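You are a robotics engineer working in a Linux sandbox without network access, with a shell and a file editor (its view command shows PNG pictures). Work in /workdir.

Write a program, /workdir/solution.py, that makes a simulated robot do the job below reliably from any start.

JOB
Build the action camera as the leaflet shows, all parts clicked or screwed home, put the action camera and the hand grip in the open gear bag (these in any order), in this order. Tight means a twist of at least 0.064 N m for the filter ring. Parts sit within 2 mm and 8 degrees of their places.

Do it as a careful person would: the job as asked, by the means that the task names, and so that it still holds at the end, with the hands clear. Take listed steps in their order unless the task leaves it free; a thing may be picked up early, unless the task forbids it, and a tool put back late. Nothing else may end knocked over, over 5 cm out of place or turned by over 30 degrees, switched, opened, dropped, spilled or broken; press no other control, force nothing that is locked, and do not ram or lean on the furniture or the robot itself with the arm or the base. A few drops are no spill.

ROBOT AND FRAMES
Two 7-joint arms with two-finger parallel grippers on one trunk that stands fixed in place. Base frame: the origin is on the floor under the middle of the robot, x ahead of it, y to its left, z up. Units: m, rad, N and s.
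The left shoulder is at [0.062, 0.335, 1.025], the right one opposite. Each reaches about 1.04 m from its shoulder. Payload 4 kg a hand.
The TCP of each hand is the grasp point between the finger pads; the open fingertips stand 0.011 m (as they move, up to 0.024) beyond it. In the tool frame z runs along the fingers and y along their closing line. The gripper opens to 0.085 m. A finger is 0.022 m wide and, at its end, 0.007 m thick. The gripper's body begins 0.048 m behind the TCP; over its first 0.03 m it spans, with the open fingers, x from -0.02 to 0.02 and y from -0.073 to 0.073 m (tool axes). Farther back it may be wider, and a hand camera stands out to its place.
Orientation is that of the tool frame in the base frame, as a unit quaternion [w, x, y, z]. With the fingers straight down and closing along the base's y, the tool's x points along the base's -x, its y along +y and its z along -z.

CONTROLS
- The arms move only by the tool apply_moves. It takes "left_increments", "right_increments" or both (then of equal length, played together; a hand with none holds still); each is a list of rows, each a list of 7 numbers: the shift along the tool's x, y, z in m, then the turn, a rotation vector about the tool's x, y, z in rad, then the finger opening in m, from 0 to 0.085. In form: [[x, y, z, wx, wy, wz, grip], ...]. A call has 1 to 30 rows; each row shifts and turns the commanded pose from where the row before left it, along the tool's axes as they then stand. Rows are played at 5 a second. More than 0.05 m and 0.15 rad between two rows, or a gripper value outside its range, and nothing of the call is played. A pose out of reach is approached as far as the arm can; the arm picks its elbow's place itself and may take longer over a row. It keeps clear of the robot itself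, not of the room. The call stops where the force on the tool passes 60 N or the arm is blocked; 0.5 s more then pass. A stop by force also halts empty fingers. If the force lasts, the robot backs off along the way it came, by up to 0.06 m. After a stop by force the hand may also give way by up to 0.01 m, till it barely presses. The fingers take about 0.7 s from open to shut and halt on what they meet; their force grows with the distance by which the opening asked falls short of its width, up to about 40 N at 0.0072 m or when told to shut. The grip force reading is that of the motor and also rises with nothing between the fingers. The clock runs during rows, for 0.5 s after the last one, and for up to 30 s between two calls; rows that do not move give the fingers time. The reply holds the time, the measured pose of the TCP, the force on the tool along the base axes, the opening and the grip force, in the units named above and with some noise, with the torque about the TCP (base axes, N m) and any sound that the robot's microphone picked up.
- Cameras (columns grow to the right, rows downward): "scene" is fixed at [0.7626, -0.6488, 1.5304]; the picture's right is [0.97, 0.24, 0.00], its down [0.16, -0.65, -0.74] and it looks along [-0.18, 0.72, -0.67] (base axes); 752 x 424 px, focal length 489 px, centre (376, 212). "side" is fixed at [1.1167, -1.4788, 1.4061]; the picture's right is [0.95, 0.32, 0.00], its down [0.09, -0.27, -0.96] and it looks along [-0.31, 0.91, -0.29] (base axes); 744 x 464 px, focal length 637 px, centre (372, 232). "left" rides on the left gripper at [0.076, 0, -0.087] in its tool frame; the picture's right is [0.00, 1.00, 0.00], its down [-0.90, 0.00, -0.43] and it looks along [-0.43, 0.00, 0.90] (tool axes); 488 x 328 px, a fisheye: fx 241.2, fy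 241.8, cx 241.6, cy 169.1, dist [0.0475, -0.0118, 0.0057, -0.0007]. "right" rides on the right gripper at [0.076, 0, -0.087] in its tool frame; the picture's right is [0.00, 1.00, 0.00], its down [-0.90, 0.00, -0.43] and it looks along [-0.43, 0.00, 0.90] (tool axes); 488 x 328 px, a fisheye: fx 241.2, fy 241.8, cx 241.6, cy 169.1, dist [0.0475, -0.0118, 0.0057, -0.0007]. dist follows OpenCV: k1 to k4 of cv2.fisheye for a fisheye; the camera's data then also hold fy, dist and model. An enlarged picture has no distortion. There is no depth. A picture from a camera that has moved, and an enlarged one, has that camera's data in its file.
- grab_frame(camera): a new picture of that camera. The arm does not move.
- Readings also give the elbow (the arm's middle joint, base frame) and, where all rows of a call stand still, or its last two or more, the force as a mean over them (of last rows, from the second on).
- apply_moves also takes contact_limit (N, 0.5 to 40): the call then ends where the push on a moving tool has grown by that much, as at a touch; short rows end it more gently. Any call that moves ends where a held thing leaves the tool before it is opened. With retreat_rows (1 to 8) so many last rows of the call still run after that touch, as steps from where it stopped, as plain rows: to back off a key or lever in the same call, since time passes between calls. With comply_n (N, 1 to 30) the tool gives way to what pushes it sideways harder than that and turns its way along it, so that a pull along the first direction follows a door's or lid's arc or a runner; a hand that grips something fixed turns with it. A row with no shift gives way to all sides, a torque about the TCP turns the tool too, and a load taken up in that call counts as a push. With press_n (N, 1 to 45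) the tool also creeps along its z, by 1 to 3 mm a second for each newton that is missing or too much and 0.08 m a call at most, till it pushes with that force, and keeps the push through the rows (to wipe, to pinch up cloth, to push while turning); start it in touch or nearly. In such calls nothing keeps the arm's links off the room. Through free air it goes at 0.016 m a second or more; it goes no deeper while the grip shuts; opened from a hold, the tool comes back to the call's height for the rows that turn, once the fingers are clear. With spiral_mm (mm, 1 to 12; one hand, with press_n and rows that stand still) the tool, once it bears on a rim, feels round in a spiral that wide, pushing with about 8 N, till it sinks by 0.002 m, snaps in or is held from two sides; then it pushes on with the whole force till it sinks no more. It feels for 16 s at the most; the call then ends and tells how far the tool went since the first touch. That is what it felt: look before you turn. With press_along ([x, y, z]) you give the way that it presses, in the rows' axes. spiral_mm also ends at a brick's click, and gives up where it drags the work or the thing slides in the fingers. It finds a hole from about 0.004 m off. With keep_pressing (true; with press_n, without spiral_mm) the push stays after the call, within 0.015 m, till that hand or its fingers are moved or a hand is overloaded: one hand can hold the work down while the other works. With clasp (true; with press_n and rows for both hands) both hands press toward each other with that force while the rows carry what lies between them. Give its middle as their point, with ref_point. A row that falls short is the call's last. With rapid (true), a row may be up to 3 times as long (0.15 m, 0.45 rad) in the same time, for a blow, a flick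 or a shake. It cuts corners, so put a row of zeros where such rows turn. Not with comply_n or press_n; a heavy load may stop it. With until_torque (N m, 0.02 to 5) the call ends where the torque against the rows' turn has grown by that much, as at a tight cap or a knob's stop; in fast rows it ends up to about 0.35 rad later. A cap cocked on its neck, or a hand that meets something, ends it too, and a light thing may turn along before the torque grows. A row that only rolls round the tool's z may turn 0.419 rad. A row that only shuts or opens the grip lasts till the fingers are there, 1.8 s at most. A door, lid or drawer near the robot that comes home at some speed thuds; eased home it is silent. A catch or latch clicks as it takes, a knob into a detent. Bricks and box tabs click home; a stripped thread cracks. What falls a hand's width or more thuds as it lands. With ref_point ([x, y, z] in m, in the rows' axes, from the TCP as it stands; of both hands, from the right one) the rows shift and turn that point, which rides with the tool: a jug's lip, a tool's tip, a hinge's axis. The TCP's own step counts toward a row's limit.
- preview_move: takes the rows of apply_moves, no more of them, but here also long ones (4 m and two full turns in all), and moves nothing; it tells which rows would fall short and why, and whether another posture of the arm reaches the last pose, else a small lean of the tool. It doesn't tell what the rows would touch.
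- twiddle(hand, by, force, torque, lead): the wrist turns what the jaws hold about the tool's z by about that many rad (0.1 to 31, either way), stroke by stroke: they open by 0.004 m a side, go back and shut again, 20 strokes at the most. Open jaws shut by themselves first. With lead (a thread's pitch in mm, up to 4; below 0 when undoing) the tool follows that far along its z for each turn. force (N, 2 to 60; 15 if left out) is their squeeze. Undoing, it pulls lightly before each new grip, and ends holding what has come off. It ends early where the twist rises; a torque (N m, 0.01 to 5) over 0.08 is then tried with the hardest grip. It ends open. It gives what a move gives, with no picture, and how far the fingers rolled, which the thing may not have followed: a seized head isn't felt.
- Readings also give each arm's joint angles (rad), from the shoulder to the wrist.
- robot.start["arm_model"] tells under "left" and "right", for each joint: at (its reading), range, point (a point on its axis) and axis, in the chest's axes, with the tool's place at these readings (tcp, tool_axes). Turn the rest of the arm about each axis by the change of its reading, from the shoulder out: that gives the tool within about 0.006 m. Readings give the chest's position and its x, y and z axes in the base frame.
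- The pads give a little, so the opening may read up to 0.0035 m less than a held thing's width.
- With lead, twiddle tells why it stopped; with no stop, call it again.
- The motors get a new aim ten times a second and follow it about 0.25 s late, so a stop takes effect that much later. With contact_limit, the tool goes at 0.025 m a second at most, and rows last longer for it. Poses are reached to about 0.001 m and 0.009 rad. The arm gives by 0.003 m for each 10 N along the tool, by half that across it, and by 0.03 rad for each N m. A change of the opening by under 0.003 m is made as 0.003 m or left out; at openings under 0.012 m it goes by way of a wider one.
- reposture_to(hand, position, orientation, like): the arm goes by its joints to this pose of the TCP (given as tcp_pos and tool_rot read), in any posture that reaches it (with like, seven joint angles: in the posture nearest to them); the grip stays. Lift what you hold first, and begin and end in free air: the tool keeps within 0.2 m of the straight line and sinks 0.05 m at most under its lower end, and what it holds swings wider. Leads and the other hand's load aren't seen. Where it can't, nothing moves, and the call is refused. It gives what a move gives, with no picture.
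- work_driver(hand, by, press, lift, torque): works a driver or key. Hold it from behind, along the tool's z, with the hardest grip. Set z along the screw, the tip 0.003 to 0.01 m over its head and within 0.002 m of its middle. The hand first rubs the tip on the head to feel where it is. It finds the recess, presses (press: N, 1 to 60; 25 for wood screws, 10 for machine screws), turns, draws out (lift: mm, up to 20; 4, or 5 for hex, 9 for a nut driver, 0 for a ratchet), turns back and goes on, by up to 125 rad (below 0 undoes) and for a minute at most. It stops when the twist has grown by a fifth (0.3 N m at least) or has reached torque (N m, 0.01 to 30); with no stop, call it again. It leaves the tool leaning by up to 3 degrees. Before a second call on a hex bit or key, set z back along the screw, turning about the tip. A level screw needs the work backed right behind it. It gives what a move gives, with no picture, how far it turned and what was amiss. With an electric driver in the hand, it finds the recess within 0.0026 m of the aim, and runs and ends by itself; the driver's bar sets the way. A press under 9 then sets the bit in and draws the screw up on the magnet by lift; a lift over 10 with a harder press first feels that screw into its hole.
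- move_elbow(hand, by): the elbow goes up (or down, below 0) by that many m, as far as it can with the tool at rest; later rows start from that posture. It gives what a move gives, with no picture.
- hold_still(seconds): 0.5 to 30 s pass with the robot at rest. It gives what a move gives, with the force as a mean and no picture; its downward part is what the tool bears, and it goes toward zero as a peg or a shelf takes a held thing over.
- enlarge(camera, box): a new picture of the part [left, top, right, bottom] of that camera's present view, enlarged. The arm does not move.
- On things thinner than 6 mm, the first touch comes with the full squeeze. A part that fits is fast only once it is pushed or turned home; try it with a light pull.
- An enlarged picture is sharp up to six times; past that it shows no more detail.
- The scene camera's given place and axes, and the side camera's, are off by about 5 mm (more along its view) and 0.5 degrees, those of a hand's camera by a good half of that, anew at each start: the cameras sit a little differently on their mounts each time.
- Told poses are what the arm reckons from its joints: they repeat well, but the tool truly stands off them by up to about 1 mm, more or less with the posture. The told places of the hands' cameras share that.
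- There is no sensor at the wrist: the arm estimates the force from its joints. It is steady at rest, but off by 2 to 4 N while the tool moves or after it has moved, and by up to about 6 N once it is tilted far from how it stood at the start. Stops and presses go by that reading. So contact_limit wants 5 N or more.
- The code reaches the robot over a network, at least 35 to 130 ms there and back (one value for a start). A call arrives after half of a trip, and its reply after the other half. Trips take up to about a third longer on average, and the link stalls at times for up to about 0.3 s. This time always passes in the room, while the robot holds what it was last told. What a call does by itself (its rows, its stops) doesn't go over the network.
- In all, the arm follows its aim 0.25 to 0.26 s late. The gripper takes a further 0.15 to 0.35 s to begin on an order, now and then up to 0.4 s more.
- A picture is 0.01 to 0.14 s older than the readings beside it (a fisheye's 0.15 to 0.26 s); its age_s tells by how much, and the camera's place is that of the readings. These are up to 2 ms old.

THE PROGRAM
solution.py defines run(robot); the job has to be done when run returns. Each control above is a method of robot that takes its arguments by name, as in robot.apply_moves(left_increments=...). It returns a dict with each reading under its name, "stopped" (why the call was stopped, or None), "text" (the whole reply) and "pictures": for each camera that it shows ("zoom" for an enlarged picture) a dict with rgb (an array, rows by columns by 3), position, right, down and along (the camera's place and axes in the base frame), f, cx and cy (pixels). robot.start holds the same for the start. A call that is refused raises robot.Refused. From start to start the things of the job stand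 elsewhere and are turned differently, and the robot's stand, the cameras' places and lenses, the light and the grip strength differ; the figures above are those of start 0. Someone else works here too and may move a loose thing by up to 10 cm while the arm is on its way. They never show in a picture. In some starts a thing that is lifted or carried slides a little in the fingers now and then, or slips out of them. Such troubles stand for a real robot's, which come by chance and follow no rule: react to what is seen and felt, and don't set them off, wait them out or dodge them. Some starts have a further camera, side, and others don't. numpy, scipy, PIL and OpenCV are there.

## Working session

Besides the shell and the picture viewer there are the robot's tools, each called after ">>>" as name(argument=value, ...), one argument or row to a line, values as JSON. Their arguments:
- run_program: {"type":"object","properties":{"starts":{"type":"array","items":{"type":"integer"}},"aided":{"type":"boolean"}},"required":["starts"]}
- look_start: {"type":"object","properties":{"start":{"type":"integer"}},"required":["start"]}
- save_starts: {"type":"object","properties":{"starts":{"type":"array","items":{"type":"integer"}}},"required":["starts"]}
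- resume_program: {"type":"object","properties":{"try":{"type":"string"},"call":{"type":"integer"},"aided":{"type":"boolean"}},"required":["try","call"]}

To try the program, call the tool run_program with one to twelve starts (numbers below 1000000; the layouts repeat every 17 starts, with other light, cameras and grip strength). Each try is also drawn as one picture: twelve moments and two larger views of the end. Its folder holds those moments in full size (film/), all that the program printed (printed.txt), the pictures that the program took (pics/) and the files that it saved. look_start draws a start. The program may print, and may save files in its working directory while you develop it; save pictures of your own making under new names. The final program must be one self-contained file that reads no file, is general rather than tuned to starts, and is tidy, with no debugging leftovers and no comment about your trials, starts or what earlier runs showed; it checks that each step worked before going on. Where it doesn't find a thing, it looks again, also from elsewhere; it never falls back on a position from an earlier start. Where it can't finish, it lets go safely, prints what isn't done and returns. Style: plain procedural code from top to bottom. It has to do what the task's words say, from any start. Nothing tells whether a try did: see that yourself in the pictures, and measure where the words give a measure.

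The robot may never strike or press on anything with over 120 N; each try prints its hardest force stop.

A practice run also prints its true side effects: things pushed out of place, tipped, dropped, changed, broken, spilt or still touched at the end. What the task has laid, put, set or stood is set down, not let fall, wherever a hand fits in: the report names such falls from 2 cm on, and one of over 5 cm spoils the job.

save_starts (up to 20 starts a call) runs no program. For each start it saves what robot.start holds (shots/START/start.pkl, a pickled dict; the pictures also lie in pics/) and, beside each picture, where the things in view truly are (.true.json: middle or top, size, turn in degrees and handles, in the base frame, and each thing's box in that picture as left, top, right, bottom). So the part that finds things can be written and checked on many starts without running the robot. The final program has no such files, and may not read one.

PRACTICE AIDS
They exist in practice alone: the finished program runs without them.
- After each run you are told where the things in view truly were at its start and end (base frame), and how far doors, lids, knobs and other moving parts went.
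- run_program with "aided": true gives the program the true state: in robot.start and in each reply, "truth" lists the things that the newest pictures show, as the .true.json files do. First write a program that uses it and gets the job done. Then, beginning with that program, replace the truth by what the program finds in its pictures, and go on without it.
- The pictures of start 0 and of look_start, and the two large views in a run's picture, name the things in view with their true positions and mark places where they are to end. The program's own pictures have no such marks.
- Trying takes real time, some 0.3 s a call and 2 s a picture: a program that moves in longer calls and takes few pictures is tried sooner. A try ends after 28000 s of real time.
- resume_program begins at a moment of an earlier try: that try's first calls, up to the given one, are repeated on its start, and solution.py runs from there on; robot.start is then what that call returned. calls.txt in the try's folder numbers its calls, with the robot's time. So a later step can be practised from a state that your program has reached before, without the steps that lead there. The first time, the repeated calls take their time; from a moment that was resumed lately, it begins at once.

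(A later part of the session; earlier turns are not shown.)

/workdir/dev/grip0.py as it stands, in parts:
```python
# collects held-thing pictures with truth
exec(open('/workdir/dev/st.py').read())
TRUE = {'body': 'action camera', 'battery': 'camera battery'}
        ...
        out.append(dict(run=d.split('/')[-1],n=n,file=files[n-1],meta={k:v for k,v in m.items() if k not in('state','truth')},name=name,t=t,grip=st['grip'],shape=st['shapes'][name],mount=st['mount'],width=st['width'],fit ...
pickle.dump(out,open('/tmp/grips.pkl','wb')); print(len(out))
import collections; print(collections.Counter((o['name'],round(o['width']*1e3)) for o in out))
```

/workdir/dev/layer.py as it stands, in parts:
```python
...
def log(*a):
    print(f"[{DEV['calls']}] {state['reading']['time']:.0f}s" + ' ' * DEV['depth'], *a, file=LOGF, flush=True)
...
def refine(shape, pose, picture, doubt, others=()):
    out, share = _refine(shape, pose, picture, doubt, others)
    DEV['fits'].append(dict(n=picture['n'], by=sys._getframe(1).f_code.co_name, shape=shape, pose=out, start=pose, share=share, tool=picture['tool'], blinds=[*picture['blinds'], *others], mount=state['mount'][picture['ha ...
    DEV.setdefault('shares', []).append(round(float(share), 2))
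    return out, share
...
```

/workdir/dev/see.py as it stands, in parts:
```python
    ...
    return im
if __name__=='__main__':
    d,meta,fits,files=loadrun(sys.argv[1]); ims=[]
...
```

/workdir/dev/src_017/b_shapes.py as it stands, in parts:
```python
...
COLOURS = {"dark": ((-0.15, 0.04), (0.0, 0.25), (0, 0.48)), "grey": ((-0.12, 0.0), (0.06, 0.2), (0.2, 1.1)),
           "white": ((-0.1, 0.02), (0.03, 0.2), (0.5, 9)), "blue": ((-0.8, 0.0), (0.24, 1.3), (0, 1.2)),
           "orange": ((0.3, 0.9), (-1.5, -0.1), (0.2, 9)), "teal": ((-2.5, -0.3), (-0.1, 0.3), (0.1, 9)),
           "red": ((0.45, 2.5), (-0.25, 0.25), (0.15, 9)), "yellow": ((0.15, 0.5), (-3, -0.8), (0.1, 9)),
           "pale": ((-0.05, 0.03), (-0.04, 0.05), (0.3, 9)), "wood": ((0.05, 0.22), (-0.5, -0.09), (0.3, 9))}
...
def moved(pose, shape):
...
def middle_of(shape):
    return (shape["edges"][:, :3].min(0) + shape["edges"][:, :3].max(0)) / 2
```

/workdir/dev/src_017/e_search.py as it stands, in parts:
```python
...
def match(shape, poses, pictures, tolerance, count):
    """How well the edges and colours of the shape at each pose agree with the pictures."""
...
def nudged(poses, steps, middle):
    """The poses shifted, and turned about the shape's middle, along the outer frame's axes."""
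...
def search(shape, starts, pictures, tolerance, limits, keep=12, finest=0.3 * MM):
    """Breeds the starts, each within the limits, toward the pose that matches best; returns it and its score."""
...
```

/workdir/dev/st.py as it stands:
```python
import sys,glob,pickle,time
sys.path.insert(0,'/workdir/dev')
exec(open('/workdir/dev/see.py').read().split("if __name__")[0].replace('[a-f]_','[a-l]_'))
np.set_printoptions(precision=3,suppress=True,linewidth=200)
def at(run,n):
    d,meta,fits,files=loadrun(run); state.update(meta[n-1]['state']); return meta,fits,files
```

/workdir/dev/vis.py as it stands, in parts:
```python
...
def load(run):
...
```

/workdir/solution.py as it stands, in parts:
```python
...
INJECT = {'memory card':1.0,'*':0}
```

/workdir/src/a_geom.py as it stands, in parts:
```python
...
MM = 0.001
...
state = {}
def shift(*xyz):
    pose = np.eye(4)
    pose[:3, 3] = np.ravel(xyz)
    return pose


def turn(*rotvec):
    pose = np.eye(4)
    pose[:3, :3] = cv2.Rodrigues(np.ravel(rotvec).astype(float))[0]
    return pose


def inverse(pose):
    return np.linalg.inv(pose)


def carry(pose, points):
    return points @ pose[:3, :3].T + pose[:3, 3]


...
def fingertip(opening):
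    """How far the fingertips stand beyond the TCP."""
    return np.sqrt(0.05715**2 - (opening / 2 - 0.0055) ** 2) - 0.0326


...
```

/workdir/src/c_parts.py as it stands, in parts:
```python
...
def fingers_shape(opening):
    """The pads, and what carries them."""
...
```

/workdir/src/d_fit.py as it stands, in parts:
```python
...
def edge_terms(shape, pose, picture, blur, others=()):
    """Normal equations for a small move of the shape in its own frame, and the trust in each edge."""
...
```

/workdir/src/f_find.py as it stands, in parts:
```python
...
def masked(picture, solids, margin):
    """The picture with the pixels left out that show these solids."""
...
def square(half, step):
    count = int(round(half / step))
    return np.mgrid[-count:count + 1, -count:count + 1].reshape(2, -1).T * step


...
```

```bash
cd /workdir/dev; cat > grip1.py <<'EOF'
exec(open('/workdir/dev/st.py').read())
G=pickle.load(open('/tmp/grips.pkl','rb'))
def pic_of(o):
    m=o['meta']; rgb=cv2.imread(o['file'])[...,::-1]
    p=dict(m,rgb=rgb,image=(cv2.GaussianBlur(rgb.astype(np.float32),(0,0),0.7)/m['tint']).astype(np.float32),free=np.ones(rgb.shape[:2],bool))
    p['blinds']=moved(p['tool'],fingers_shape(round(p['w'],4)))['solids']; return masked(p,p['blinds'],1.5*MM)
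def err(o,grip):
    pose=o['meta']['tool']@grip; pts=carry(pose,o['shape']['edges'][:,:3])
    e=(pts.min(0)+pts.max(0))/2-o['t']['centre']
    return np.linalg.norm(e)*1e3, abs(np.degrees(np.arccos(min(abs(pose[2,2]),1)))-min(o['t']['tilt'],180-o['t']['tilt']))
def variants(o):
    state['mount']=o['mount']; p=pic_of(o); shape=o['shape']; known=o['grip']
    p=dict(p,tool=np.eye(4),blinds=fingers_shape(round(p['w'],4))['solids'])
    doubt = np.array([1.5 * MM, 0.3 * MM, 0.7 * MM, 0.004, 0.02, 0.004])
    out={'known':(known,0,0)}
    plain=dict(p,colours=np.full((len(COLOURS),*p['free'].shape),0.4,np.float32))
    def fin(pose):
        pose,share=refine(shape,pose,p,doubt); n,pull,trust=edge_terms(shape,pose,p,1)
        return pose,share,trust.sum(),len(trust),match(shape,pose[None],[plain],0.3*MM,400)[0],np.trace(n[:3,:3])
    out['ref']=fin(known)
    steps = np.array([(x, 0, z, 0, pitch, 0) for x, z in square(9 * MM, 3 * MM) for pitch in np.arange(-0.45, 0.5, 0.15)])
    starts = nudged(np.tile(known, (len(steps), 1, 1)), steps, middle_of(shape))
    for k,q in (('slid',p),('plain',plain)):
        out[k]=fin(search(shape, starts, [q], 2 * MM, np.array([4 * MM, 0.5 * MM, 4 * MM, 0, 0.2, 0]), 6)[0])
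    piv=shift(0,0,fingertip(o['width'])-5*MM)
    out['pivots']=[fin(piv@turn(0,a,0)@inverse(piv)@known) for a in np.arange(-0.48,0.5,0.06)]
    return out
if __name__=='__main__':
    k=int(sys.argv[1]); R=[variants(o) for o in G[k::2]]; pickle.dump(R,open(f'/tmp/gr{k}.pkl','wb'))
EOF
(python3 grip1.py 0 & python3 grip1.py 1; wait); cat > grip2.py <<'EOF'
exec(open('/workdir/dev/grip1.py').read().split("if __name__")[0])
R=[None]*len(G); R[0::2]=pickle.load(open('/tmp/gr0.pkl','rb')); R[1::2]=pickle.load(open('/tmp/gr1.pkl','rb'))
for o,r in zip(G,R):
    r['piv']=max(r['pivots'],key=lambda f:f[5])
    E={k:err(o,r[k][0]) for k in ('ref','slid','plain','piv')}
    if max(e[0] for e in E.values())>3.5 or max(e[1] for e in E.values())>5:
        print(o['run'][:3],o['run'][9:],o['n'],o['name'][-4:],round(o['width']*1e3),*[f"| {k[:3]} {e[0]:.0f}mm {e[1]:.0f}d s{r[k][1]:.2f} n{r[k][2]:.0f} m{r[k][4]:.2f} w{r[k][5]/1e9:.1f}" for k,e in E.items()])
EOF
python3 grip2.py
```

```text
019 52 27 card 2 | ref 2mm 0d s0.96 n59 m0.07 w0.2 | sli 12mm 23d s0.94 n66 m0.10 w0.1 | pla 12mm 23d s0.94 n66 m0.10 w0.1 | piv 2mm 0d s0.96 n59 m0.07 w0.2
019 56 16 card 2 | ref 1mm 0d s0.87 n39 m0.08 w0.2 | sli 13mm 21d s0.71 n35 m0.13 w0.1 | pla 14mm 20d s0.73 n36 m0.13 w0.1 | piv 1mm 0d s0.87 n39 m0.08 w0.2
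019 56 76 body 48 | ref 14mm 0d s0.83 n323 m0.22 w1.5 | sli 14mm 0d s0.82 n323 m0.22 w1.5 | pla 14mm 0d s0.82 n324 m0.22 w1.5 | piv 14mm 0d s0.82 n324 m0.22 w1.5
019 56 97  cap 14 | ref 1mm 0d s0.91 n25 m0.21 w0.7 | sli 11mm 6d s0.54 n19 m0.17 w0.4 | pla 1mm 1d s0.87 n24 m0.20 w0.7 | piv 1mm 0d s0.91 n25 m0.21 w0.7
019 57 36 card 2 | ref 5mm 17d s0.77 n48 m0.05 w0.2 | sli 12mm 9d s0.63 n43 m0.11 w0.1 | pla 17mm 9d s0.66 n46 m0.12 w0.1 | piv 5mm 7d s0.67 n38 m0.02 w0.2
019 57 67 body 74 | ref 13mm 0d s0.61 n443 m0.21 w1.8 | sli 13mm 0d s0.61 n442 m0.21 w1.8 | pla 13mm 0d s0.61 n443 m0.21 w1.8 | piv 13mm 0d s0.61 n443 m0.21 w1.8
019 57 122 body 48 | ref 15mm 0d s0.66 n272 m0.12 w1.3 | sli 15mm 0d s0.67 n273 m0.12 w1.3 | pla 15mm 0d s0.66 n272 m0.12 w1.3 | piv 15mm 0d s0.66 n272 m0.12 w1.3
019 58 16 card 2 | ref 1mm 0d s0.97 n46 m0.10 w0.2 | sli 12mm 24d s0.95 n47 m0.16 w0.1 | pla 10mm 25d s0.91 n46 m0.15 w0.1 | piv 3mm 17d s0.73 n41 m0.03 w0.2
019 58 35 body 48 | ref 7mm 0d s0.41 n177 m-0.01 w0.8 | sli 3mm 10d s0.22 n99 m-0.04 w0.4 | pla 6mm 23d s0.21 n88 m-0.03 w0.4 | piv 7mm 0d s0.41 n177 m-0.01 w0.8
019 58 48 body 48 | ref 8mm 0d s0.42 n185 m-0.01 w0.9 | sli 8mm 1d s0.42 n184 m0.00 w0.9 | pla 7mm 22d s0.23 n99 m-0.03 w0.4 | piv 8mm 0d s0.42 n185 m-0.01 w0.9
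019 58 62 body 48 | ref 7mm 1d s0.41 n239 m0.07 w1.2 | sli 6mm 2d s0.37 n207 m0.07 w1.1 | pla 7mm 1d s0.44 n239 m0.08 w1.2 | piv 7mm 1d s0.41 n239 m0.07 w1.2
019 58 75 body 48 | ref 7mm 0d s0.53 n283 m0.09 w1.5 | sli 7mm 0d s0.53 n282 m0.09 w1.5 | pla 8mm 23d s0.36 n169 m0.06 w1.0 | piv 7mm 0d s0.53 n283 m0.09 w1.5
019 58 88 body 48 | ref 8mm 1d s0.42 n228 m0.05 w1.2 | sli 7mm 0d s0.42 n222 m0.05 w1.2 | pla 7mm 0d s0.41 n222 m0.05 w1.2 | piv 8mm 1d s0.42 n228 m0.05 w1.2
019 60 72 card 2 | ref 6mm 90d s0.88 n53 m0.06 w0.2 | sli 14mm 64d s0.63 n44 m0.08 w0.1 | pla 17mm 63d s0.66 n47 m0.08 w0.1 | piv 5mm 73d s0.84 n48 m0.03 w0.2
019 63 47 card 32 | ref 1mm 0d s0.83 n120 m0.20 w1.4 | sli 2mm 8d s0.72 n131 m0.24 w1.4 | pla 1mm 6d s0.85 n125 m0.26 w1.4 | piv 1mm 4d s0.83 n122 m0.26 w1.4
019 63 50 card 2 | ref 2mm 0d s0.94 n56 m0.06 w0.2 | sli 11mm 26d s0.80 n56 m0.12 w0.1 | pla 7mm 25d s0.97 n66 m0.11 w0.1 | piv 3mm 14d s0.77 n44 m0.04 w0.2
019 63 116 body 48 | ref 15mm 0d s0.63 n280 m0.19 w1.3 | sli 15mm 0d s0.72 n287 m0.19 w1.4 | pla 15mm 0d s0.72 n287 m0.19 w1.4 | piv 15mm 0d s0.63 n280 m0.19 w1.3
019 63 121 grip 34 | ref 7mm 0d s0.40 n120 m0.07 w0.3 | sli 1mm 0d s0.64 n180 m0.23 w0.5 | pla 2mm 0d s0.64 n180 m0.23 w0.5 | piv 7mm 0d s0.40 n120 m0.07 w0.3
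019 64 30 card 2 | ref 1mm 0d s0.99 n46 m0.10 w0.2 | sli 13mm 22d s0.95 n47 m0.16 w0.1 | pla 12mm 22d s0.95 n47 m0.16 w0.1 | piv 3mm 17d s0.73 n40 m0.03 w0.2
019 64 102 body 48 | ref 16mm 0d s0.71 n288 m0.12 w1.3 | sli 16mm 0d s0.71 n289 m0.12 w1.3 | pla 16mm 0d s0.71 n288 m0.12 w1.3 | piv 16mm 0d s0.71 n288 m0.12 w1.3
020 68 20 card 2 | ref 1mm 0d s0.96 n43 m0.09 w0.2 | sli 12mm 22d s0.88 n44 m0.14 w0.1 | pla 11mm 23d s0.87 n44 m0.15 w0.1 | piv 1mm 0d s0.96 n43 m0.09 w0.2
020 69 20 card 2 | ref 0mm 0d s0.97 n58 m0.07 w0.2 | sli 9mm 26d s0.97 n68 m0.12 w0.1 | pla 13mm 27d s0.94 n68 m0.12 w0.1 | piv 2mm 14d s0.78 n44 m0.04 w0.2
020 69 54 tery 40 | ref 1mm 1d s0.63 n108 m0.22 w1.6 | sli 8mm 13d s0.40 n51 m0.09 w0.7 | pla 3mm 13d s0.62 n81 m0.15 w1.3 | piv 1mm 1d s0.63 n108 m0.22 w1.6
020 69 63 tery 40 | ref 1mm 0d s0.98 n130 m0.24 w1.9 | sli 3mm 6d s0.94 n101 m0.24 w1.4 | pla 4mm 13d s0.84 n84 m0.17 w1.3 | piv 1mm 0d s0.98 n130 m0.24 w1.9
020 69 139 body 48 | ref 16mm 0d s0.67 n268 m0.15 w1.3 | sli 16mm 0d s0.67 n267 m0.16 w1.3 | pla 16mm 0d s0.67 n268 m0.16 w1.3 | piv 16mm 0d s0.67 n268 m0.15 w1.3
020 70 16 card 2 | ref 1mm 0d s0.97 n45 m0.09 w0.2 | sli 8mm 25d s0.90 n44 m0.16 w0.1 | pla 9mm 25d s0.92 n45 m0.16 w0.1 | piv 1mm 0d s0.97 n45 m0.09 w0.2
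020 70 82 body 74 | ref 14mm 0d s0.68 n465 m0.22 w1.7 | sli 14mm 0d s0.68 n466 m0.22 w1.7 | pla 14mm 0d s0.68 n466 m0.23 w1.7 | piv 14mm 0d s0.68 n465 m0.22 w1.7
020 70 138 body 48 | ref 17mm 0d s0.71 n283 m0.18 w1.4 | sli 17mm 0d s0.71 n282 m0.18 w1.4 | pla 17mm 0d s0.71 n283 m0.18 w1.4 | piv 17mm 0d s0.71 n283 m0.18 w1.4
020 73 16 card 2 | ref 1mm 1d s0.97 n46 m0.11 w0.2 | sli 12mm 22d s0.93 n46 m0.12 w0.1 | pla 11mm 22d s0.89 n46 m0.15 w0.1 | piv 1mm 1d s0.97 n46 m0.11 w0.2
020 73 29 card 32 | ref 1mm 0d s0.90 n170 m0.27 w2.6 | sli 5mm 17d s0.95 n111 m0.36 w1.2 | pla 5mm 17d s0.96 n63 m0.11 w1.3 | piv 1mm 0d s0.90 n170 m0.27 w2.6
020 73 41 card 32 | ref 2mm 4d s0.09 n12 m-0.06 w0.2 | sli 3mm 2d s0.26 n39 m0.09 w0.7 | pla 1mm 5d s0.27 n48 m0.12 w0.8 | piv 1mm 10d s0.22 n42 m0.09 w0.7
020 73 65 card 2 | ref 0mm 0d s0.97 n59 m0.08 w0.2 | sli 12mm 25d s0.61 n44 m0.12 w0.1 | pla 10mm 25d s0.60 n43 m0.12 w0.1 | piv 0mm 0d s0.97 n59 m0.08 w0.2
020 73 128 body 48 | ref 14mm 0d s0.86 n299 m0.24 w1.6 | sli 14mm 0d s0.86 n299 m0.23 w1.6 | pla 14mm 0d s0.86 n299 m0.23 w1.6 | piv 14mm 0d s0.86 n299 m0.24 w1.6
020 73 138  cap 14 | ref 1mm 1d s0.88 n46 m0.18 w0.3 | sli 6mm 1d s0.60 n32 m0.14 w0.2 | pla 2mm 0d s0.85 n46 m0.18 w0.3 | piv 1mm 1d s0.88 n46 m0.18 w0.3
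020 73 145 body 48 | ref 16mm 0d s0.79 n274 m0.15 w1.4 | sli 16mm 0d s0.79 n276 m0.15 w1.4 | pla 16mm 0d s0.79 n275 m0.15 w1.4 | piv 16mm 0d s0.75 n285 m0.15 w1.5
020 74 74 card 24 | ref 0mm 0d s0.67 n113 m0.21 w1.7 | sli 11mm 0d s0.74 n82 m0.29 w0.6 | pla 10mm 0d s0.75 n39 m0.08 w0.7 | piv 0mm 0d s0.67 n113 m0.21 w1.7
020 74 95 card 32 | ref 1mm 2d s0.67 n67 m0.25 w1.0 | sli 6mm 4d s0.85 n98 m0.33 w1.0 | pla 4mm 4d s0.90 n104 m0.34 w1.1 | piv 2mm 4d s0.96 n65 m0.10 w1.3
020 74 107 card 32 | ref 1mm 1d s0.72 n131 m0.23 w2.0 | sli 8mm 27d s0.56 n57 m0.27 w0.6 | pla 9mm 27d s0.55 n41 m0.09 w0.7 | piv 1mm 1d s0.72 n131 m0.23 w2.0
020 74 132 card 2 | ref 1mm 0d s0.98 n45 m0.10 w0.2 | sli 7mm 23d s0.89 n46 m0.17 w0.1 | pla 13mm 22d s0.90 n47 m0.17 w0.1 | piv 2mm 17d s0.76 n39 m0.06 w0.2
020 74 206 body 48 | ref 15mm 0d s0.72 n251 m0.10 w1.3 | sli 15mm 0d s0.73 n254 m0.11 w1.3 | pla 15mm 0d s0.72 n250 m0.11 w1.3 | piv 15mm 0d s0.72 n251 m0.10 w1.3
020 75 16 card 2 | ref 2mm 0d s0.97 n59 m0.07 w0.2 | sli 12mm 22d s0.93 n67 m0.12 w0.1 | pla 11mm 23d s0.97 n68 m0.11 w0.1 | piv 2mm 0d s0.97 n59 m0.07 w0.2
020 75 80 body 48 | ref 16mm 0d s0.76 n297 m0.19 w1.7 | sli 16mm 0d s0.75 n295 m0.18 w1.7 | pla 16mm 0d s0.76 n295 m0.18 w1.7 | piv 16mm 0d s0.76 n297 m0.19 w1.7
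020 75 90 grip 34 | ref 2mm 0d s0.68 n92 m0.05 w0.3 | sli 18mm 1d s0.28 n33 m0.07 w0.1 | pla 18mm 1d s0.26 n32 m0.07 w0.1 | piv 2mm 0d s0.68 n92 m0.05 w0.3
020 76 58 card 32 | ref 1mm 0d s0.81 n147 m0.26 w2.5 | sli 2mm 3d s0.81 n125 m0.26 w2.0 | pla 2mm 13d s0.82 n131 m0.26 w2.2 | piv 1mm 0d s0.81 n147 m0.26 w2.5
020 76 76 card 24 | ref 1mm 0d s0.80 n131 m0.23 w1.7 | sli 10mm 0d s0.65 n69 m0.30 w0.5 | pla 11mm 0d s0.73 n79 m0.33 w0.6 | piv 1mm 0d s0.80 n131 m0.23 w1.7
020 76 109 card 32 | ref 1mm 0d s0.76 n116 m0.26 w1.9 | sli 1mm 3d s0.77 n119 m0.25 w1.9 | pla 2mm 14d s0.80 n130 m0.26 w2.1 | piv 1mm 2d s0.76 n137 m0.25 w2.4
020 76 121 card 32 | ref 1mm 0d s0.85 n157 m0.27 w2.3 | sli 8mm 28d s0.61 n45 m0.10 w0.8 | pla 10mm 28d s0.71 n85 m0.34 w0.8 | piv 1mm 0d s0.85 n157 m0.27 w2.3
020 76 135 card 32 | ref 1mm 1d s0.92 n173 m0.27 w2.4 | sli 11mm 14d s0.92 n107 m0.33 w0.9 | pla 8mm 15d s0.96 n111 m0.34 w1.0 | piv 1mm 1d s0.92 n173 m0.27 w2.4
020 76 147 card 32 | ref 2mm 3d s0.44 n83 m0.08 w1.0 | sli 8mm 26d s0.88 n59 m0.11 w1.0 | pla 12mm 26d s0.93 n111 m0.26 w0.9 | piv 2mm 3d s0.64 n116 m0.17 w1.7
020 76 171 card 32 | ref 1mm 1d s0.85 n157 m0.27 w2.4 | sli 12mm 26d s0.87 n108 m0.35 w0.9 | pla 13mm 26d s0.93 n63 m0.11 w1.0 | piv 1mm 1d s0.85 n157 m0.27 w2.4
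020 76 183 card 32 | ref 1mm 1d s0.83 n154 m0.26 w2.2 | sli 10mm 26d s0.89 n60 m0.11 w1.0 | pla 11mm 26d s0.89 n61 m0.11 w1.0 | piv 1mm 1d s0.83 n154 m0.26 w2.2
020 76 195 card 32 | ref 1mm 0d s0.82 n121 m0.25 w1.9 | sli 0mm 2d s0.76 n116 m0.25 w1.8 | pla 1mm 14d s0.83 n134 m0.26 w2.1 | piv 1mm 2d s0.78 n140 m0.24 w2.3
020 76 199 card 2 | ref 1mm 0d s0.98 n46 m0.10 w0.2 | sli 13mm 24d s0.94 n48 m0.17 w0.1 | pla 13mm 24d s0.94 n48 m0.17 w0.1 | piv 1mm 0d s0.98 n46 m0.10 w0.2
020 76 281 body 48 | ref 15mm 0d s0.66 n276 m0.16 w1.4 | sli 15mm 0d s0.70 n280 m0.17 w1.4 | pla 15mm 0d s0.70 n278 m0.17 w1.4 | piv 15mm 0d s0.66 n276 m0.16 w1.4
020 77 26 card 2 | ref 2mm 0d s0.99 n59 m0.08 w0.2 | sli 7mm 24d s0.96 n69 m0.12 w0.2 | pla 8mm 24d s0.97 n69 m0.12 w0.2 | piv 3mm 14d s0.75 n45 m0.05 w0.2
020 77 105 body 48 | ref 15mm 0d s0.84 n289 m0.21 w1.7 | sli 15mm 0d s0.84 n289 m0.22 w1.7 | pla 15mm 0d s0.84 n289 m0.21 w1.7 | piv 15mm 0d s0.84 n290 m0.21 w1.7
020 77 115  cap 14 | ref 1mm 1d s0.75 n46 m0.18 w0.3 | sli 12mm 34d s0.38 n21 m0.07 w0.1 | pla 2mm 1d s0.85 n46 m0.18 w0.3 | piv 1mm 1d s0.75 n46 m0.18 w0.3
020 77 122 body 48 | ref 15mm 0d s0.69 n268 m0.12 w1.2 | sli 15mm 0d s0.70 n269 m0.12 w1.2 | pla 15mm 0d s0.69 n268 m0.12 w1.2 | piv 15mm 0d s0.70 n271 m0.12 w1.2
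020 79 28 card 2 | ref 1mm 0d s0.99 n46 m0.09 w0.2 | sli 11mm 24d s0.89 n46 m0.15 w0.1 | pla 7mm 25d s0.92 n45 m0.12 w0.1 | piv 1mm 0d s0.99 n46 m0.09 w0.2
020 79 49 tery 40 | ref 1mm 0d s0.74 n67 m0.12 w1.0 | sli 1mm 7d s0.67 n60 m0.12 w0.9 | pla 1mm 8d s0.67 n61 m0.22 w0.8 | piv 1mm 10d s0.56 n74 m0.12 w1.1
020 79 136 body 48 | ref 16mm 0d s0.74 n290 m0.17 w1.6 | sli 16mm 0d s0.74 n290 m0.17 w1.6 | pla 16mm 0d s0.73 n289 m0.17 w1.6 | piv 16mm 0d s0.74 n290 m0.17 w1.6
020 80 36 card 2 | ref 1mm 0d s0.98 n57 m0.07 w0.2 | sli 9mm 26d s0.80 n56 m0.12 w0.1 | pla 10mm 26d s0.82 n59 m0.12 w0.1 | piv 2mm 17d s0.74 n42 m0.04 w0.2
020 82 30 card 2 | ref 1mm 0d s0.84 n37 m0.08 w0.1 | sli 13mm 15d s0.72 n34 m0.12 w0.1 | pla 13mm 18d s0.67 n32 m0.11 w0.1 | piv 1mm 0d s0.84 n37 m0.08 w0.1
023 71 18 body 74 | ref 5mm 0d s0.50 n196 m0.16 w0.5 | sli 9mm 19d s0.68 n61 m0.25 w0.3 | pla 1mm 0d s0.80 n306 m0.33 w0.9 | piv 7mm 6d s0.44 n166 m0.17 w0.5
023 71 33 card 32 | ref 2mm 1d s0.75 n141 m0.21 w2.0 | sli 12mm 8d s0.91 n106 m0.35 w0.9 | pla 6mm 8d s0.98 n113 m0.36 w1.0 | piv 2mm 1d s0.75 n141 m0.21 w2.0
024 83 32 card 32 | ref 1mm 0d s0.81 n130 m0.22 w1.9 | sli 13mm 13d s0.88 n93 m0.28 w0.8 | pla 10mm 14d s0.88 n86 m0.29 w0.8 | piv 1mm 0d s0.81 n130 m0.22 w1.9
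024 83 76 card 2 | ref 1mm 0d s0.96 n45 m0.10 w0.2 | sli 10mm 22d s0.90 n45 m0.15 w0.1 | pla 10mm 22d s0.89 n46 m0.15 w0.1 | piv 1mm 0d s0.96 n45 m0.10 w0.2
024 84 32 card 2 | ref 2mm 0d s0.87 n70 m0.07 w0.7 | sli 12mm 25d s0.78 n70 m0.13 w0.4 | pla 14mm 25d s0.82 n72 m0.13 w0.4 | piv 1mm 14d s0.80 n57 m0.04 w0.8
024 84 41 card 2 | ref 2mm 0d s0.70 n17 m0.03 w0.3 | sli 7mm 19d s0.97 n64 m0.11 w0.3 | pla 6mm 19d s0.85 n56 m0.05 w0.3 | piv 6mm 24d s0.35 n24 m0.00 w0.4
024 84 47 card 2 | ref 3mm 1d s0.91 n55 m0.07 w0.2 | sli 7mm 23d s0.98 n66 m0.11 w0.1 | pla 6mm 24d s0.91 n64 m0.12 w0.1 | piv 3mm 1d s0.91 n55 m0.07 w0.2
024 85 39 card 2 | ref 1mm 0d s0.88 n22 m0.03 w0.2 | sli 10mm 28d s0.79 n61 m0.11 w0.1 | pla 12mm 28d s0.84 n63 m0.12 w0.1 | piv 1mm 0d s0.88 n22 m0.03 w0.2
024 85 48 card 2 | ref 4mm 0d s0.76 n31 m0.09 w0.2 | sli 6mm 12d s0.58 n25 m0.11 w0.2 | pla 6mm 7d s0.75 n32 m0.15 w0.2 | piv 5mm 21d s0.83 n26 m0.07 w0.2
024 86 32 card 32 | ref 2mm 2d s0.75 n141 m0.21 w1.9 | sli 10mm 14d s0.90 n105 m0.35 w0.8 | pla 6mm 13d s0.95 n110 m0.36 w0.9 | piv 2mm 2d s0.75 n141 m0.21 w1.9
024 86 59 card 32 | ref 2mm 3d s0.59 n107 m0.16 w1.3 | sli 8mm 11d s0.90 n102 m0.36 w0.7 | pla 7mm 11d s0.83 n101 m0.33 w0.7 | piv 1mm 1d s0.86 n155 m0.26 w1.8
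024 86 68 card 32 | ref 2mm 1d s0.86 n161 m0.22 w2.1 | sli 10mm 14d s0.93 n108 m0.34 w0.8 | pla 6mm 14d s0.96 n111 m0.33 w0.9 | piv 2mm 1d s0.86 n161 m0.22 w2.1
024 86 73 card 2 | ref 1mm 0d s0.99 n63 m0.08 w0.2 | sli 11mm 24d s0.95 n70 m0.12 w0.1 | pla 7mm 26d s0.77 n57 m0.12 w0.1 | piv 1mm 3d s0.99 n61 m0.08 w0.2
024 87 59 card 2 | ref 2mm 0d s0.91 n23 m0.03 w0.3 | sli 9mm 29d s0.96 n45 m0.09 w0.2 | pla 8mm 29d s0.69 n33 m0.10 w0.2 | piv 3mm 4d s0.96 n24 m0.03 w0.3
024 87 80 card 2 | ref 2mm 0d s0.47 n12 m0.02 w0.1 | sli 11mm 26d s0.60 n25 m0.10 w0.1 | pla 9mm 27d s0.60 n25 m0.10 w0.1 | piv 2mm 4d s0.55 n14 m0.03 w0.1
024 87 89 card 2 | ref 1mm 0d s0.84 n48 m0.09 w0.6 | sli 16mm 3d s0.46 n41 m0.19 w0.4 | pla 17mm 11d s0.40 n38 m0.21 w0.4 | piv 1mm 3d s0.87 n49 m0.10 w0.6
024 87 93 card 2 | ref 1mm 0d s0.97 n47 m0.11 w0.2 | sli 9mm 21d s0.83 n43 m0.15 w0.1 | pla 12mm 23d s0.84 n44 m0.16 w0.1 | piv 1mm 0d s0.97 n47 m0.11 w0.2
024 88 32 card 2 | ref 23mm 11d s0.74 n31 m0.09 w0.1 | sli 18mm 19d s0.49 n39 m0.22 w0.3 | pla 16mm 20d s0.50 n38 m0.23 w0.3 | piv 19mm 33d s0.32 n17 m0.10 w0.2
024 88 46 card 2 | ref 0mm 1d s0.91 n52 m0.10 w0.5 | sli 16mm 14d s0.46 n53 m0.09 w0.5 | pla 17mm 10d s0.46 n49 m0.24 w0.5 | piv 1mm 10d s0.92 n38 m0.04 w0.7
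024 88 66 card 2 | ref 2mm 0d s0.89 n41 m0.09 w0.1 | sli 13mm 25d s0.96 n47 m0.16 w0.1 | pla 13mm 26d s0.85 n42 m0.14 w0.1 | piv 5mm 28d s0.69 n33 m0.03 w0.2
024 89 51 card 24 | ref 1mm 1d s0.65 n98 m0.17 w1.3 | sli 6mm 1d s0.77 n117 m0.19 w1.1 | pla 15mm 1d s0.79 n75 m0.23 w0.6 | piv 1mm 1d s0.65 n98 m0.17 w1.3
024 90 37 card 32 | ref 2mm 0d s0.87 n164 m0.27 w2.5 | sli 7mm 14d s0.97 n113 m0.36 w1.1 | pla 5mm 14d s0.96 n109 m0.37 w1.2 | piv 2mm 0d s0.87 n164 m0.27 w2.5
024 90 49 card 32 | ref 1mm 0d s0.81 n117 m0.20 w2.0 | sli 2mm 11d s0.84 n122 m0.26 w2.1 | pla 2mm 3d s0.78 n126 m0.27 w2.0 | piv 1mm 7d s0.73 n138 m0.26 w2.3
024 90 58 card 32 | ref 1mm 0d s0.38 n69 m0.07 w1.3 | sli 7mm 12d s0.72 n128 m0.25 w2.0 | pla 1mm 1d s0.88 n160 m0.27 w2.9 | piv 1mm 2d s0.89 n159 m0.26 w3.0
024 90 71 card 32 | ref 1mm 0d s0.82 n155 m0.27 w2.4 | sli 2mm 0d s0.73 n141 m0.26 w2.2 | pla 9mm 15d s0.94 n109 m0.36 w1.0 | piv 1mm 0d s0.82 n155 m0.27 w2.4
024 90 80 card 32 | ref 1mm 1d s0.81 n121 m0.26 w2.1 | sli 4mm 1d s0.74 n122 m0.25 w2.0 | pla 2mm 13d s0.84 n132 m0.27 w2.3 | piv 1mm 2d s0.82 n150 m0.24 w2.7
024 90 91 card 2 | ref 2mm 1d s0.97 n59 m0.08 w0.2 | sli 13mm 22d s0.97 n68 m0.11 w0.1 | pla 15mm 24d s0.89 n64 m0.11 w0.1 | piv 2mm 16d s0.75 n43 m0.04 w0.2
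024 91 32 card 32 | ref 1mm 1d s0.45 n87 m0.08 w1.1 | sli 8mm 17d s0.96 n112 m0.36 w1.1 | pla 13mm 17d s0.91 n106 m0.35 w1.0 | piv 4mm 23d s0.49 n105 m0.11 w1.6
024 91 41 card 32 | ref 1mm 0d s0.74 n119 m0.25 w2.0 | sli 1mm 0d s0.81 n120 m0.25 w2.0 | pla 2mm 15d s0.80 n131 m0.26 w2.1 | piv 1mm 3d s0.85 n152 m0.25 w2.6
024 91 53 card 32 | ref 1mm 0d s0.75 n136 m0.25 w2.4 | sli 2mm 4d s0.72 n115 m0.25 w1.9 | pla 2mm 15d s0.79 n130 m0.26 w2.1 | piv 1mm 0d s0.75 n136 m0.25 w2.4
024 91 65 card 24 | ref 1mm 1d s0.72 n120 m0.19 w1.8 | sli 9mm 1d s0.69 n37 m0.08 w0.7 | pla 10mm 1d s0.73 n77 m0.29 w0.6 | piv 1mm 1d s0.72 n120 m0.19 w1.8
024 91 74 card 2 | ref 1mm 0d s0.87 n23 m0.03 w0.3 | sli 8mm 37d s0.66 n32 m0.07 w0.2 | pla 8mm 37d s0.65 n32 m0.07 w0.2 | piv 4mm 24d s0.76 n19 m0.03 w0.4
024 91 93 card 2 | ref 2mm 0d s0.87 n41 m0.10 w0.2 | sli 9mm 21d s0.82 n44 m0.15 w0.1 | pla 13mm 21d s0.85 n46 m0.16 w0.1 | piv 1mm 17d s0.87 n44 m0.08 w0.2
024 91 125  cap 14 | ref 2mm 1d s0.10 n5 m-0.07 w0.1 | sli 13mm 28d s0.46 n23 m0.09 w0.6 | pla 1mm 1d s0.70 n34 m0.14 w1.0 | piv 1mm 9d s0.28 n15 m0.04 w0.4
024 91 145 card 2 | ref 1mm 0d s0.86 n40 m0.09 w0.4 | sli 11mm 11d s0.52 n23 m0.12 w0.2 | pla 11mm 8d s0.97 n43 m0.12 w0.3 | piv 1mm 4d s0.87 n42 m0.10 w0.4
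024 91 154 card 2 | ref 0mm 0d s0.75 n19 m0.03 w0.3 | sli 3mm 7d s0.92 n58 m0.11 w0.3 | pla 5mm 6d s0.66 n53 m0.10 w0.4 | piv 2mm 21d s0.50 n34 m0.02 w0.4
024 91 159 card 2 | ref 0mm 0d s0.94 n44 m0.09 w0.2 | sli 12mm 21d s0.85 n44 m0.16 w0.1 | pla 13mm 21d s0.86 n45 m0.16 w0.1 | piv 0mm 0d s0.94 n44 m0.09 w0.2
024 92 16 card 2 | ref 1mm 0d s0.94 n42 m0.09 w0.2 | sli 12mm 24d s0.95 n47 m0.16 w0.1 | pla 11mm 25d s0.84 n41 m0.16 w0.1 | piv 1mm 0d s0.94 n42 m0.09 w0.2
024 92 29 body 48 | ref 0mm 0d s0.73 n270 m0.24 w1.0 | sli 8mm 9d s0.53 n65 m0.25 w0.3 | pla 6mm 9d s0.61 n70 m0.24 w0.4 | piv 0mm 0d s0.73 n270 m0.24 w1.0
024 92 48 body 48 | ref 1mm 1d s0.72 n267 m0.25 w1.1 | sli 10mm 9d s0.73 n92 m0.14 w0.2 | pla 9mm 8d s0.45 n56 m0.26 w0.2 | piv 1mm 1d s0.72 n267 m0.25 w1.1
024 92 67 body 48 | ref 1mm 2d s0.43 n159 m0.12 w1.1 | sli 6mm 10d s0.70 n80 m0.30 w0.4 | pla 14mm 10d s0.32 n25 m0.01 w0.2 | piv 1mm 2d s0.43 n159 m0.12 w1.1
024 93 29 card 2 | ref 1mm 0d s1.00 n60 m0.08 w0.2 | sli 11mm 25d s0.83 n60 m0.10 w0.1 | pla 4mm 23d s0.96 n69 m0.11 w0.1 | piv 2mm 3d s0.90 n56 m0.06 w0.2
024 94 42 card 32 | ref 1mm 1d s0.42 n77 m0.14 w1.0 | sli 12mm 12d s0.36 n39 m0.20 w0.4 | pla 8mm 9d s0.55 n49 m0.24 w0.6 | piv 1mm 1d s0.42 n77 m0.14 w1.0
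024 94 47 card 2 | ref 1mm 0d s0.93 n56 m0.07 w0.2 | sli 5mm 22d s0.96 n71 m0.12 w0.2 | pla 9mm 25d s0.67 n51 m0.07 w0.2 | piv 1mm 14d s0.88 n52 m0.06 w0.3
024 94 83 card 32 | ref 1mm 2d s0.52 n97 m0.15 w1.4 | sli 8mm 27d s0.62 n68 m0.29 w0.8 | pla 12mm 27d s0.74 n84 m0.33 w0.8 | piv 0mm 3d s0.54 n100 m0.15 w1.6
```

```bash
cd /workdir; cat > dev/story.sh <<'EOF'
# usage: story.sh run [from] [to]
grep "locate \|> pick\|> set_down\|> put_\|MISHAP\|INJECT\|> insert\|guard STOP\|gap_of" /workdir/runs/$1/log.txt | awk -v a=${2:-0} -v b=${3:-99999} '{n=substr($1,2)+0; if(n>=a&&n<=b) print}' | sed 's/ [0-9]*s / /; s/memory //g; s/ F \[.*Tz [-0-9.]*//; s/ [0-9.]*s$//; s/  */ /g' | awk '{k=$0; sub(/^[^ ]* /,"",k); if(k!=p) print; p=k}' | cut -c1-150
EOF
sh dev/story.sh 024_start89 40 | grep -v "locate body" | head -70
```

```text
[42] > put_aside body
[44] > pick body right 0.048 <0.0,0.0,24.5 y-0.0 t0.0>
[53] > set_down <542.0,-78.0,749.0 y30.0 t0.0>
[58] guard STOP <542.5,-77.7,773.8 y29.8 t0.5> w 0.0481 
[63] locate card = <541.7,18.0,749.0 y135.0 t0.1> true [0.541, 0.018, 0.761] -45.0 0 [0.78]
[63] > pick card right 0.002 <0.0,0.0,37.4 y-90.0 t0.0>
[70] MISHAP the card slipped out of the fingers
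[85] locate card = <539.4,17.5,749.2 y134.7 t0.0> true [0.541, 0.018, 0.761] -45.0 3 [0.74]
[85] > pick card right 0.002 <0.0,0.0,37.4 y-90.0 t0.0>
[94] > insert card <29.0,0.0,4.0 y0.0 t0.0>
[95] INJECT card 3 20 <540.1,8.3,769.9 y120.7 t0.2>
[97] MISHAP the card slipped out of the fingers
[116] locate card = <537.8,22.8,760.2 y-45.6 t64.7> true [0.531, 0.031, 0.755] 135.0 114 [0.49, 0.93, 0.91, 0.85]
[116] > put_aside card [card]
[122] locate card = <537.6,22.7,760.7 y-45.5 t64.7> true [0.531, 0.031, 0.755] 135.0 114 [0.46, 0.92, 0.88, 0.85]
[122] > pick card right 0.032 <-25.8,0.0,24.0 y-0.0 t57.3>
[131] guard STOP <516.5,46.6,770.6 y135.1 t55.2> w 0.0384 
[133] > set_down <541.4,17.5,752.6 y-45.3 t0.0>
[134] INJECT card 8 29 <535.3,16.8,784.2 y-5.6 t81.8>
[136] MISHAP the card slipped out of the fingers
[157] locate card = <539.3,19.0,761.4 y133.1 t75.9> true [0.542, 0.03, 0.758] 135.0 103 [0.33, 0.82, 0.89, 0.9]
[157] > put_aside card [card]
[164] locate card = <539.1,18.9,761.4 y-46.9 t75.9> true [0.542, 0.03, 0.758] 135.0 103 [0.54, 0.88, 0.75, 0.89]
[164] > pick card left 0.024 <-24.9,-16.1,12.0 y-45.8 t90.0>
[175] > set_down <508.4,54.0,750.1 y150.0 t90.0>
[179] guard STOP <508.5,77.2,774.4 y59.6 t43.7> w 0.0239 in body [ 37.37 132.42 5.43]
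[181] guard STOP <508.0,77.2,774.2 y59.7 t43.9> w 0.0239 in body [ 36.86 132.62 5.32]
[182] MISHAP the card met something on its way down
[184] > set_down <430.0,26.4,750.1 y-60.0 t90.0>
[189] guard STOP <419.4,6.8,773.6 y-150.1 t44.2> w 0.0239 in body [-45.1 147. 4.89]
[191] guard STOP <419.2,7.2,773.6 y-150.6 t44.2> w 0.0239 in body [-45.06 147.56 4.98]
[192] MISHAP the card met something on its way down
[194] > set_down <428.4,-2.0,750.1 y150.0 t90.0>
[199] guard STOP <427.6,19.6,774.6 y59.4 t44.1> w 0.0239 in body [-60.24 122.65 6.04]
[201] guard STOP <427.6,19.8,774.7 y59.4 t44.1> w 0.0239 in body [-60.14 122.82 6.14]
[202] MISHAP the card met something on its way down
[204] > set_down <428.4,-2.0,750.1 y150.0 t90.0>
[208] guard STOP <427.0,19.0,774.7 y59.4 t44.1> w 0.0239 in body [-60.64 122.67 6.21]
[210] guard STOP <427.0,18.6,774.6 y59.4 t44.1> w 0.0239 in body [-60.83 122.32 6.11]
[211] MISHAP the card met something on its way down
```

```bash
cd /workdir; sh dev/story.sh 024_start92 40 | grep -v "guard" | head -70
```

```text
[41] locate body = <359.4,14.7,748.9 y167.2 t0.0> true [0.359, 0.015, 0.756] 168.0 0 [0.82]
[43] locate card = <445.5,80.0,749.0 y90.0 t0.0> true [0.445, 0.08, 0.761] -90.0 0 [0.77]
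[43] > pick card right 0.002 <0.0,0.0,37.4 y-90.0 t0.0>
[50] > insert card <29.0,0.0,4.0 y-0.0 t0.0>
[53] INJECT card 1 2 <327.8,5.7,804.3 y167.1 t0.1>
[55] MISHAP the card slipped out of the fingers
[68] locate body = <359.4,14.6,749.0 y167.7 t0.0> true [0.359, 0.015, 0.756] 168.0 0 [0.85]
[75] locate card = <330.1,16.4,780.2 y166.7 t16.5> true [0.33, 0.02, 0.769] -13.0 163 [0.37, 0.85, 0.95, 0.96]
[75] > put_aside card [card]
[82] locate card = <330.1,16.3,780.2 y166.8 t16.6> true [0.33, 0.02, 0.769] -13.0 163 [0.37, 0.77, 0.92, 0.95]
[82] > pick body right 0.048 <-14.7,0.0,24.8 y180.0 t45.8>
[93] MISHAP the card had fallen into the body
[95] > set_down <378.0,24.0,749.0 y120.0 t0.0>
[116] locate body = <378.9,22.9,749.3 y120.3 t0.0> true [0.378, 0.023, 0.756] 120.0 0 [0.76]
[130] locate card = <360.9,43.9,779.9 y120.5 t17.4> true [0.362, 0.047, 0.769] -60.0 162 [0.39, 0.84, 0.82, 0.97]
[130] > put_aside card [card]
[136] locate card = <360.9,43.9,779.9 y120.5 t17.5> true [0.362, 0.047, 0.769] -60.0 162 [0.48, 0.8, 0.78, 0.97]
[136] > pick body right 0.048 <-14.7,0.0,24.8 y180.0 t45.8>
[148] MISHAP the card had fallen into the body
[150] > set_down <376.0,24.0,749.0 y120.0 t0.0>
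[171] locate body = <376.8,24.1,749.4 y120.1 t0.0> true [0.376, 0.024, 0.756] 120.0 0 [0.75]
[185] locate card = <358.9,44.7,780.1 y120.4 t17.4> true [0.36, 0.048, 0.769] -60.0 162 [0.34, 0.82, 0.86, 0.97]
[185] > put_aside card [card]
[191] locate card = <359.0,44.6,780.4 y120.3 t17.4> true [0.36, 0.048, 0.769] -60.0 162 [0.54, 0.82, 0.77, 0.96]
[191] > pick body right 0.048 <14.7,-0.0,24.8 y-0.0 t45.8>
[202] MISHAP the card had fallen into the body
[204] > set_down <376.0,24.0,749.0 y-60.0 t0.0>
[224] locate body = <377.1,23.7,750.0 y-59.8 t0.1> true [0.376, 0.024, 0.757] -60.0 2 [0.75]
[240] locate card = <363.9,52.6,748.9 y-160.4 t88.9> true [0.351, 0.055, 0.75] -42.0 90 [0.4, 0.57, 0.8, 0.7]
[240] > put_aside card [card]
[246] locate card = <363.4,51.7,746.4 y142.4 t89.0> true [0.351, 0.055, 0.75] -42.0 90 [0.38, 0.68, 0.5, 0.77]
[246] MISHAP the card can't be got at
[259] locate body = <376.6,23.8,749.9 y-59.8 t0.2> true [0.376, 0.024, 0.757] -60.0 2 [0.76]
[267] locate card = <363.1,51.8,745.9 y97.6 t88.8> true [0.351, 0.055, 0.75] -42.0 90 [0.62, 0.66, 0.77, 0.71]
[267] > put_aside card [card]
[275] locate card = <363.2,51.7,746.8 y95.0 t89.9> true [0.351, 0.055, 0.75] -42.0 90 [0.63, 0.6, 0.84, 0.72]
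[275] MISHAP the card can't be got at
```

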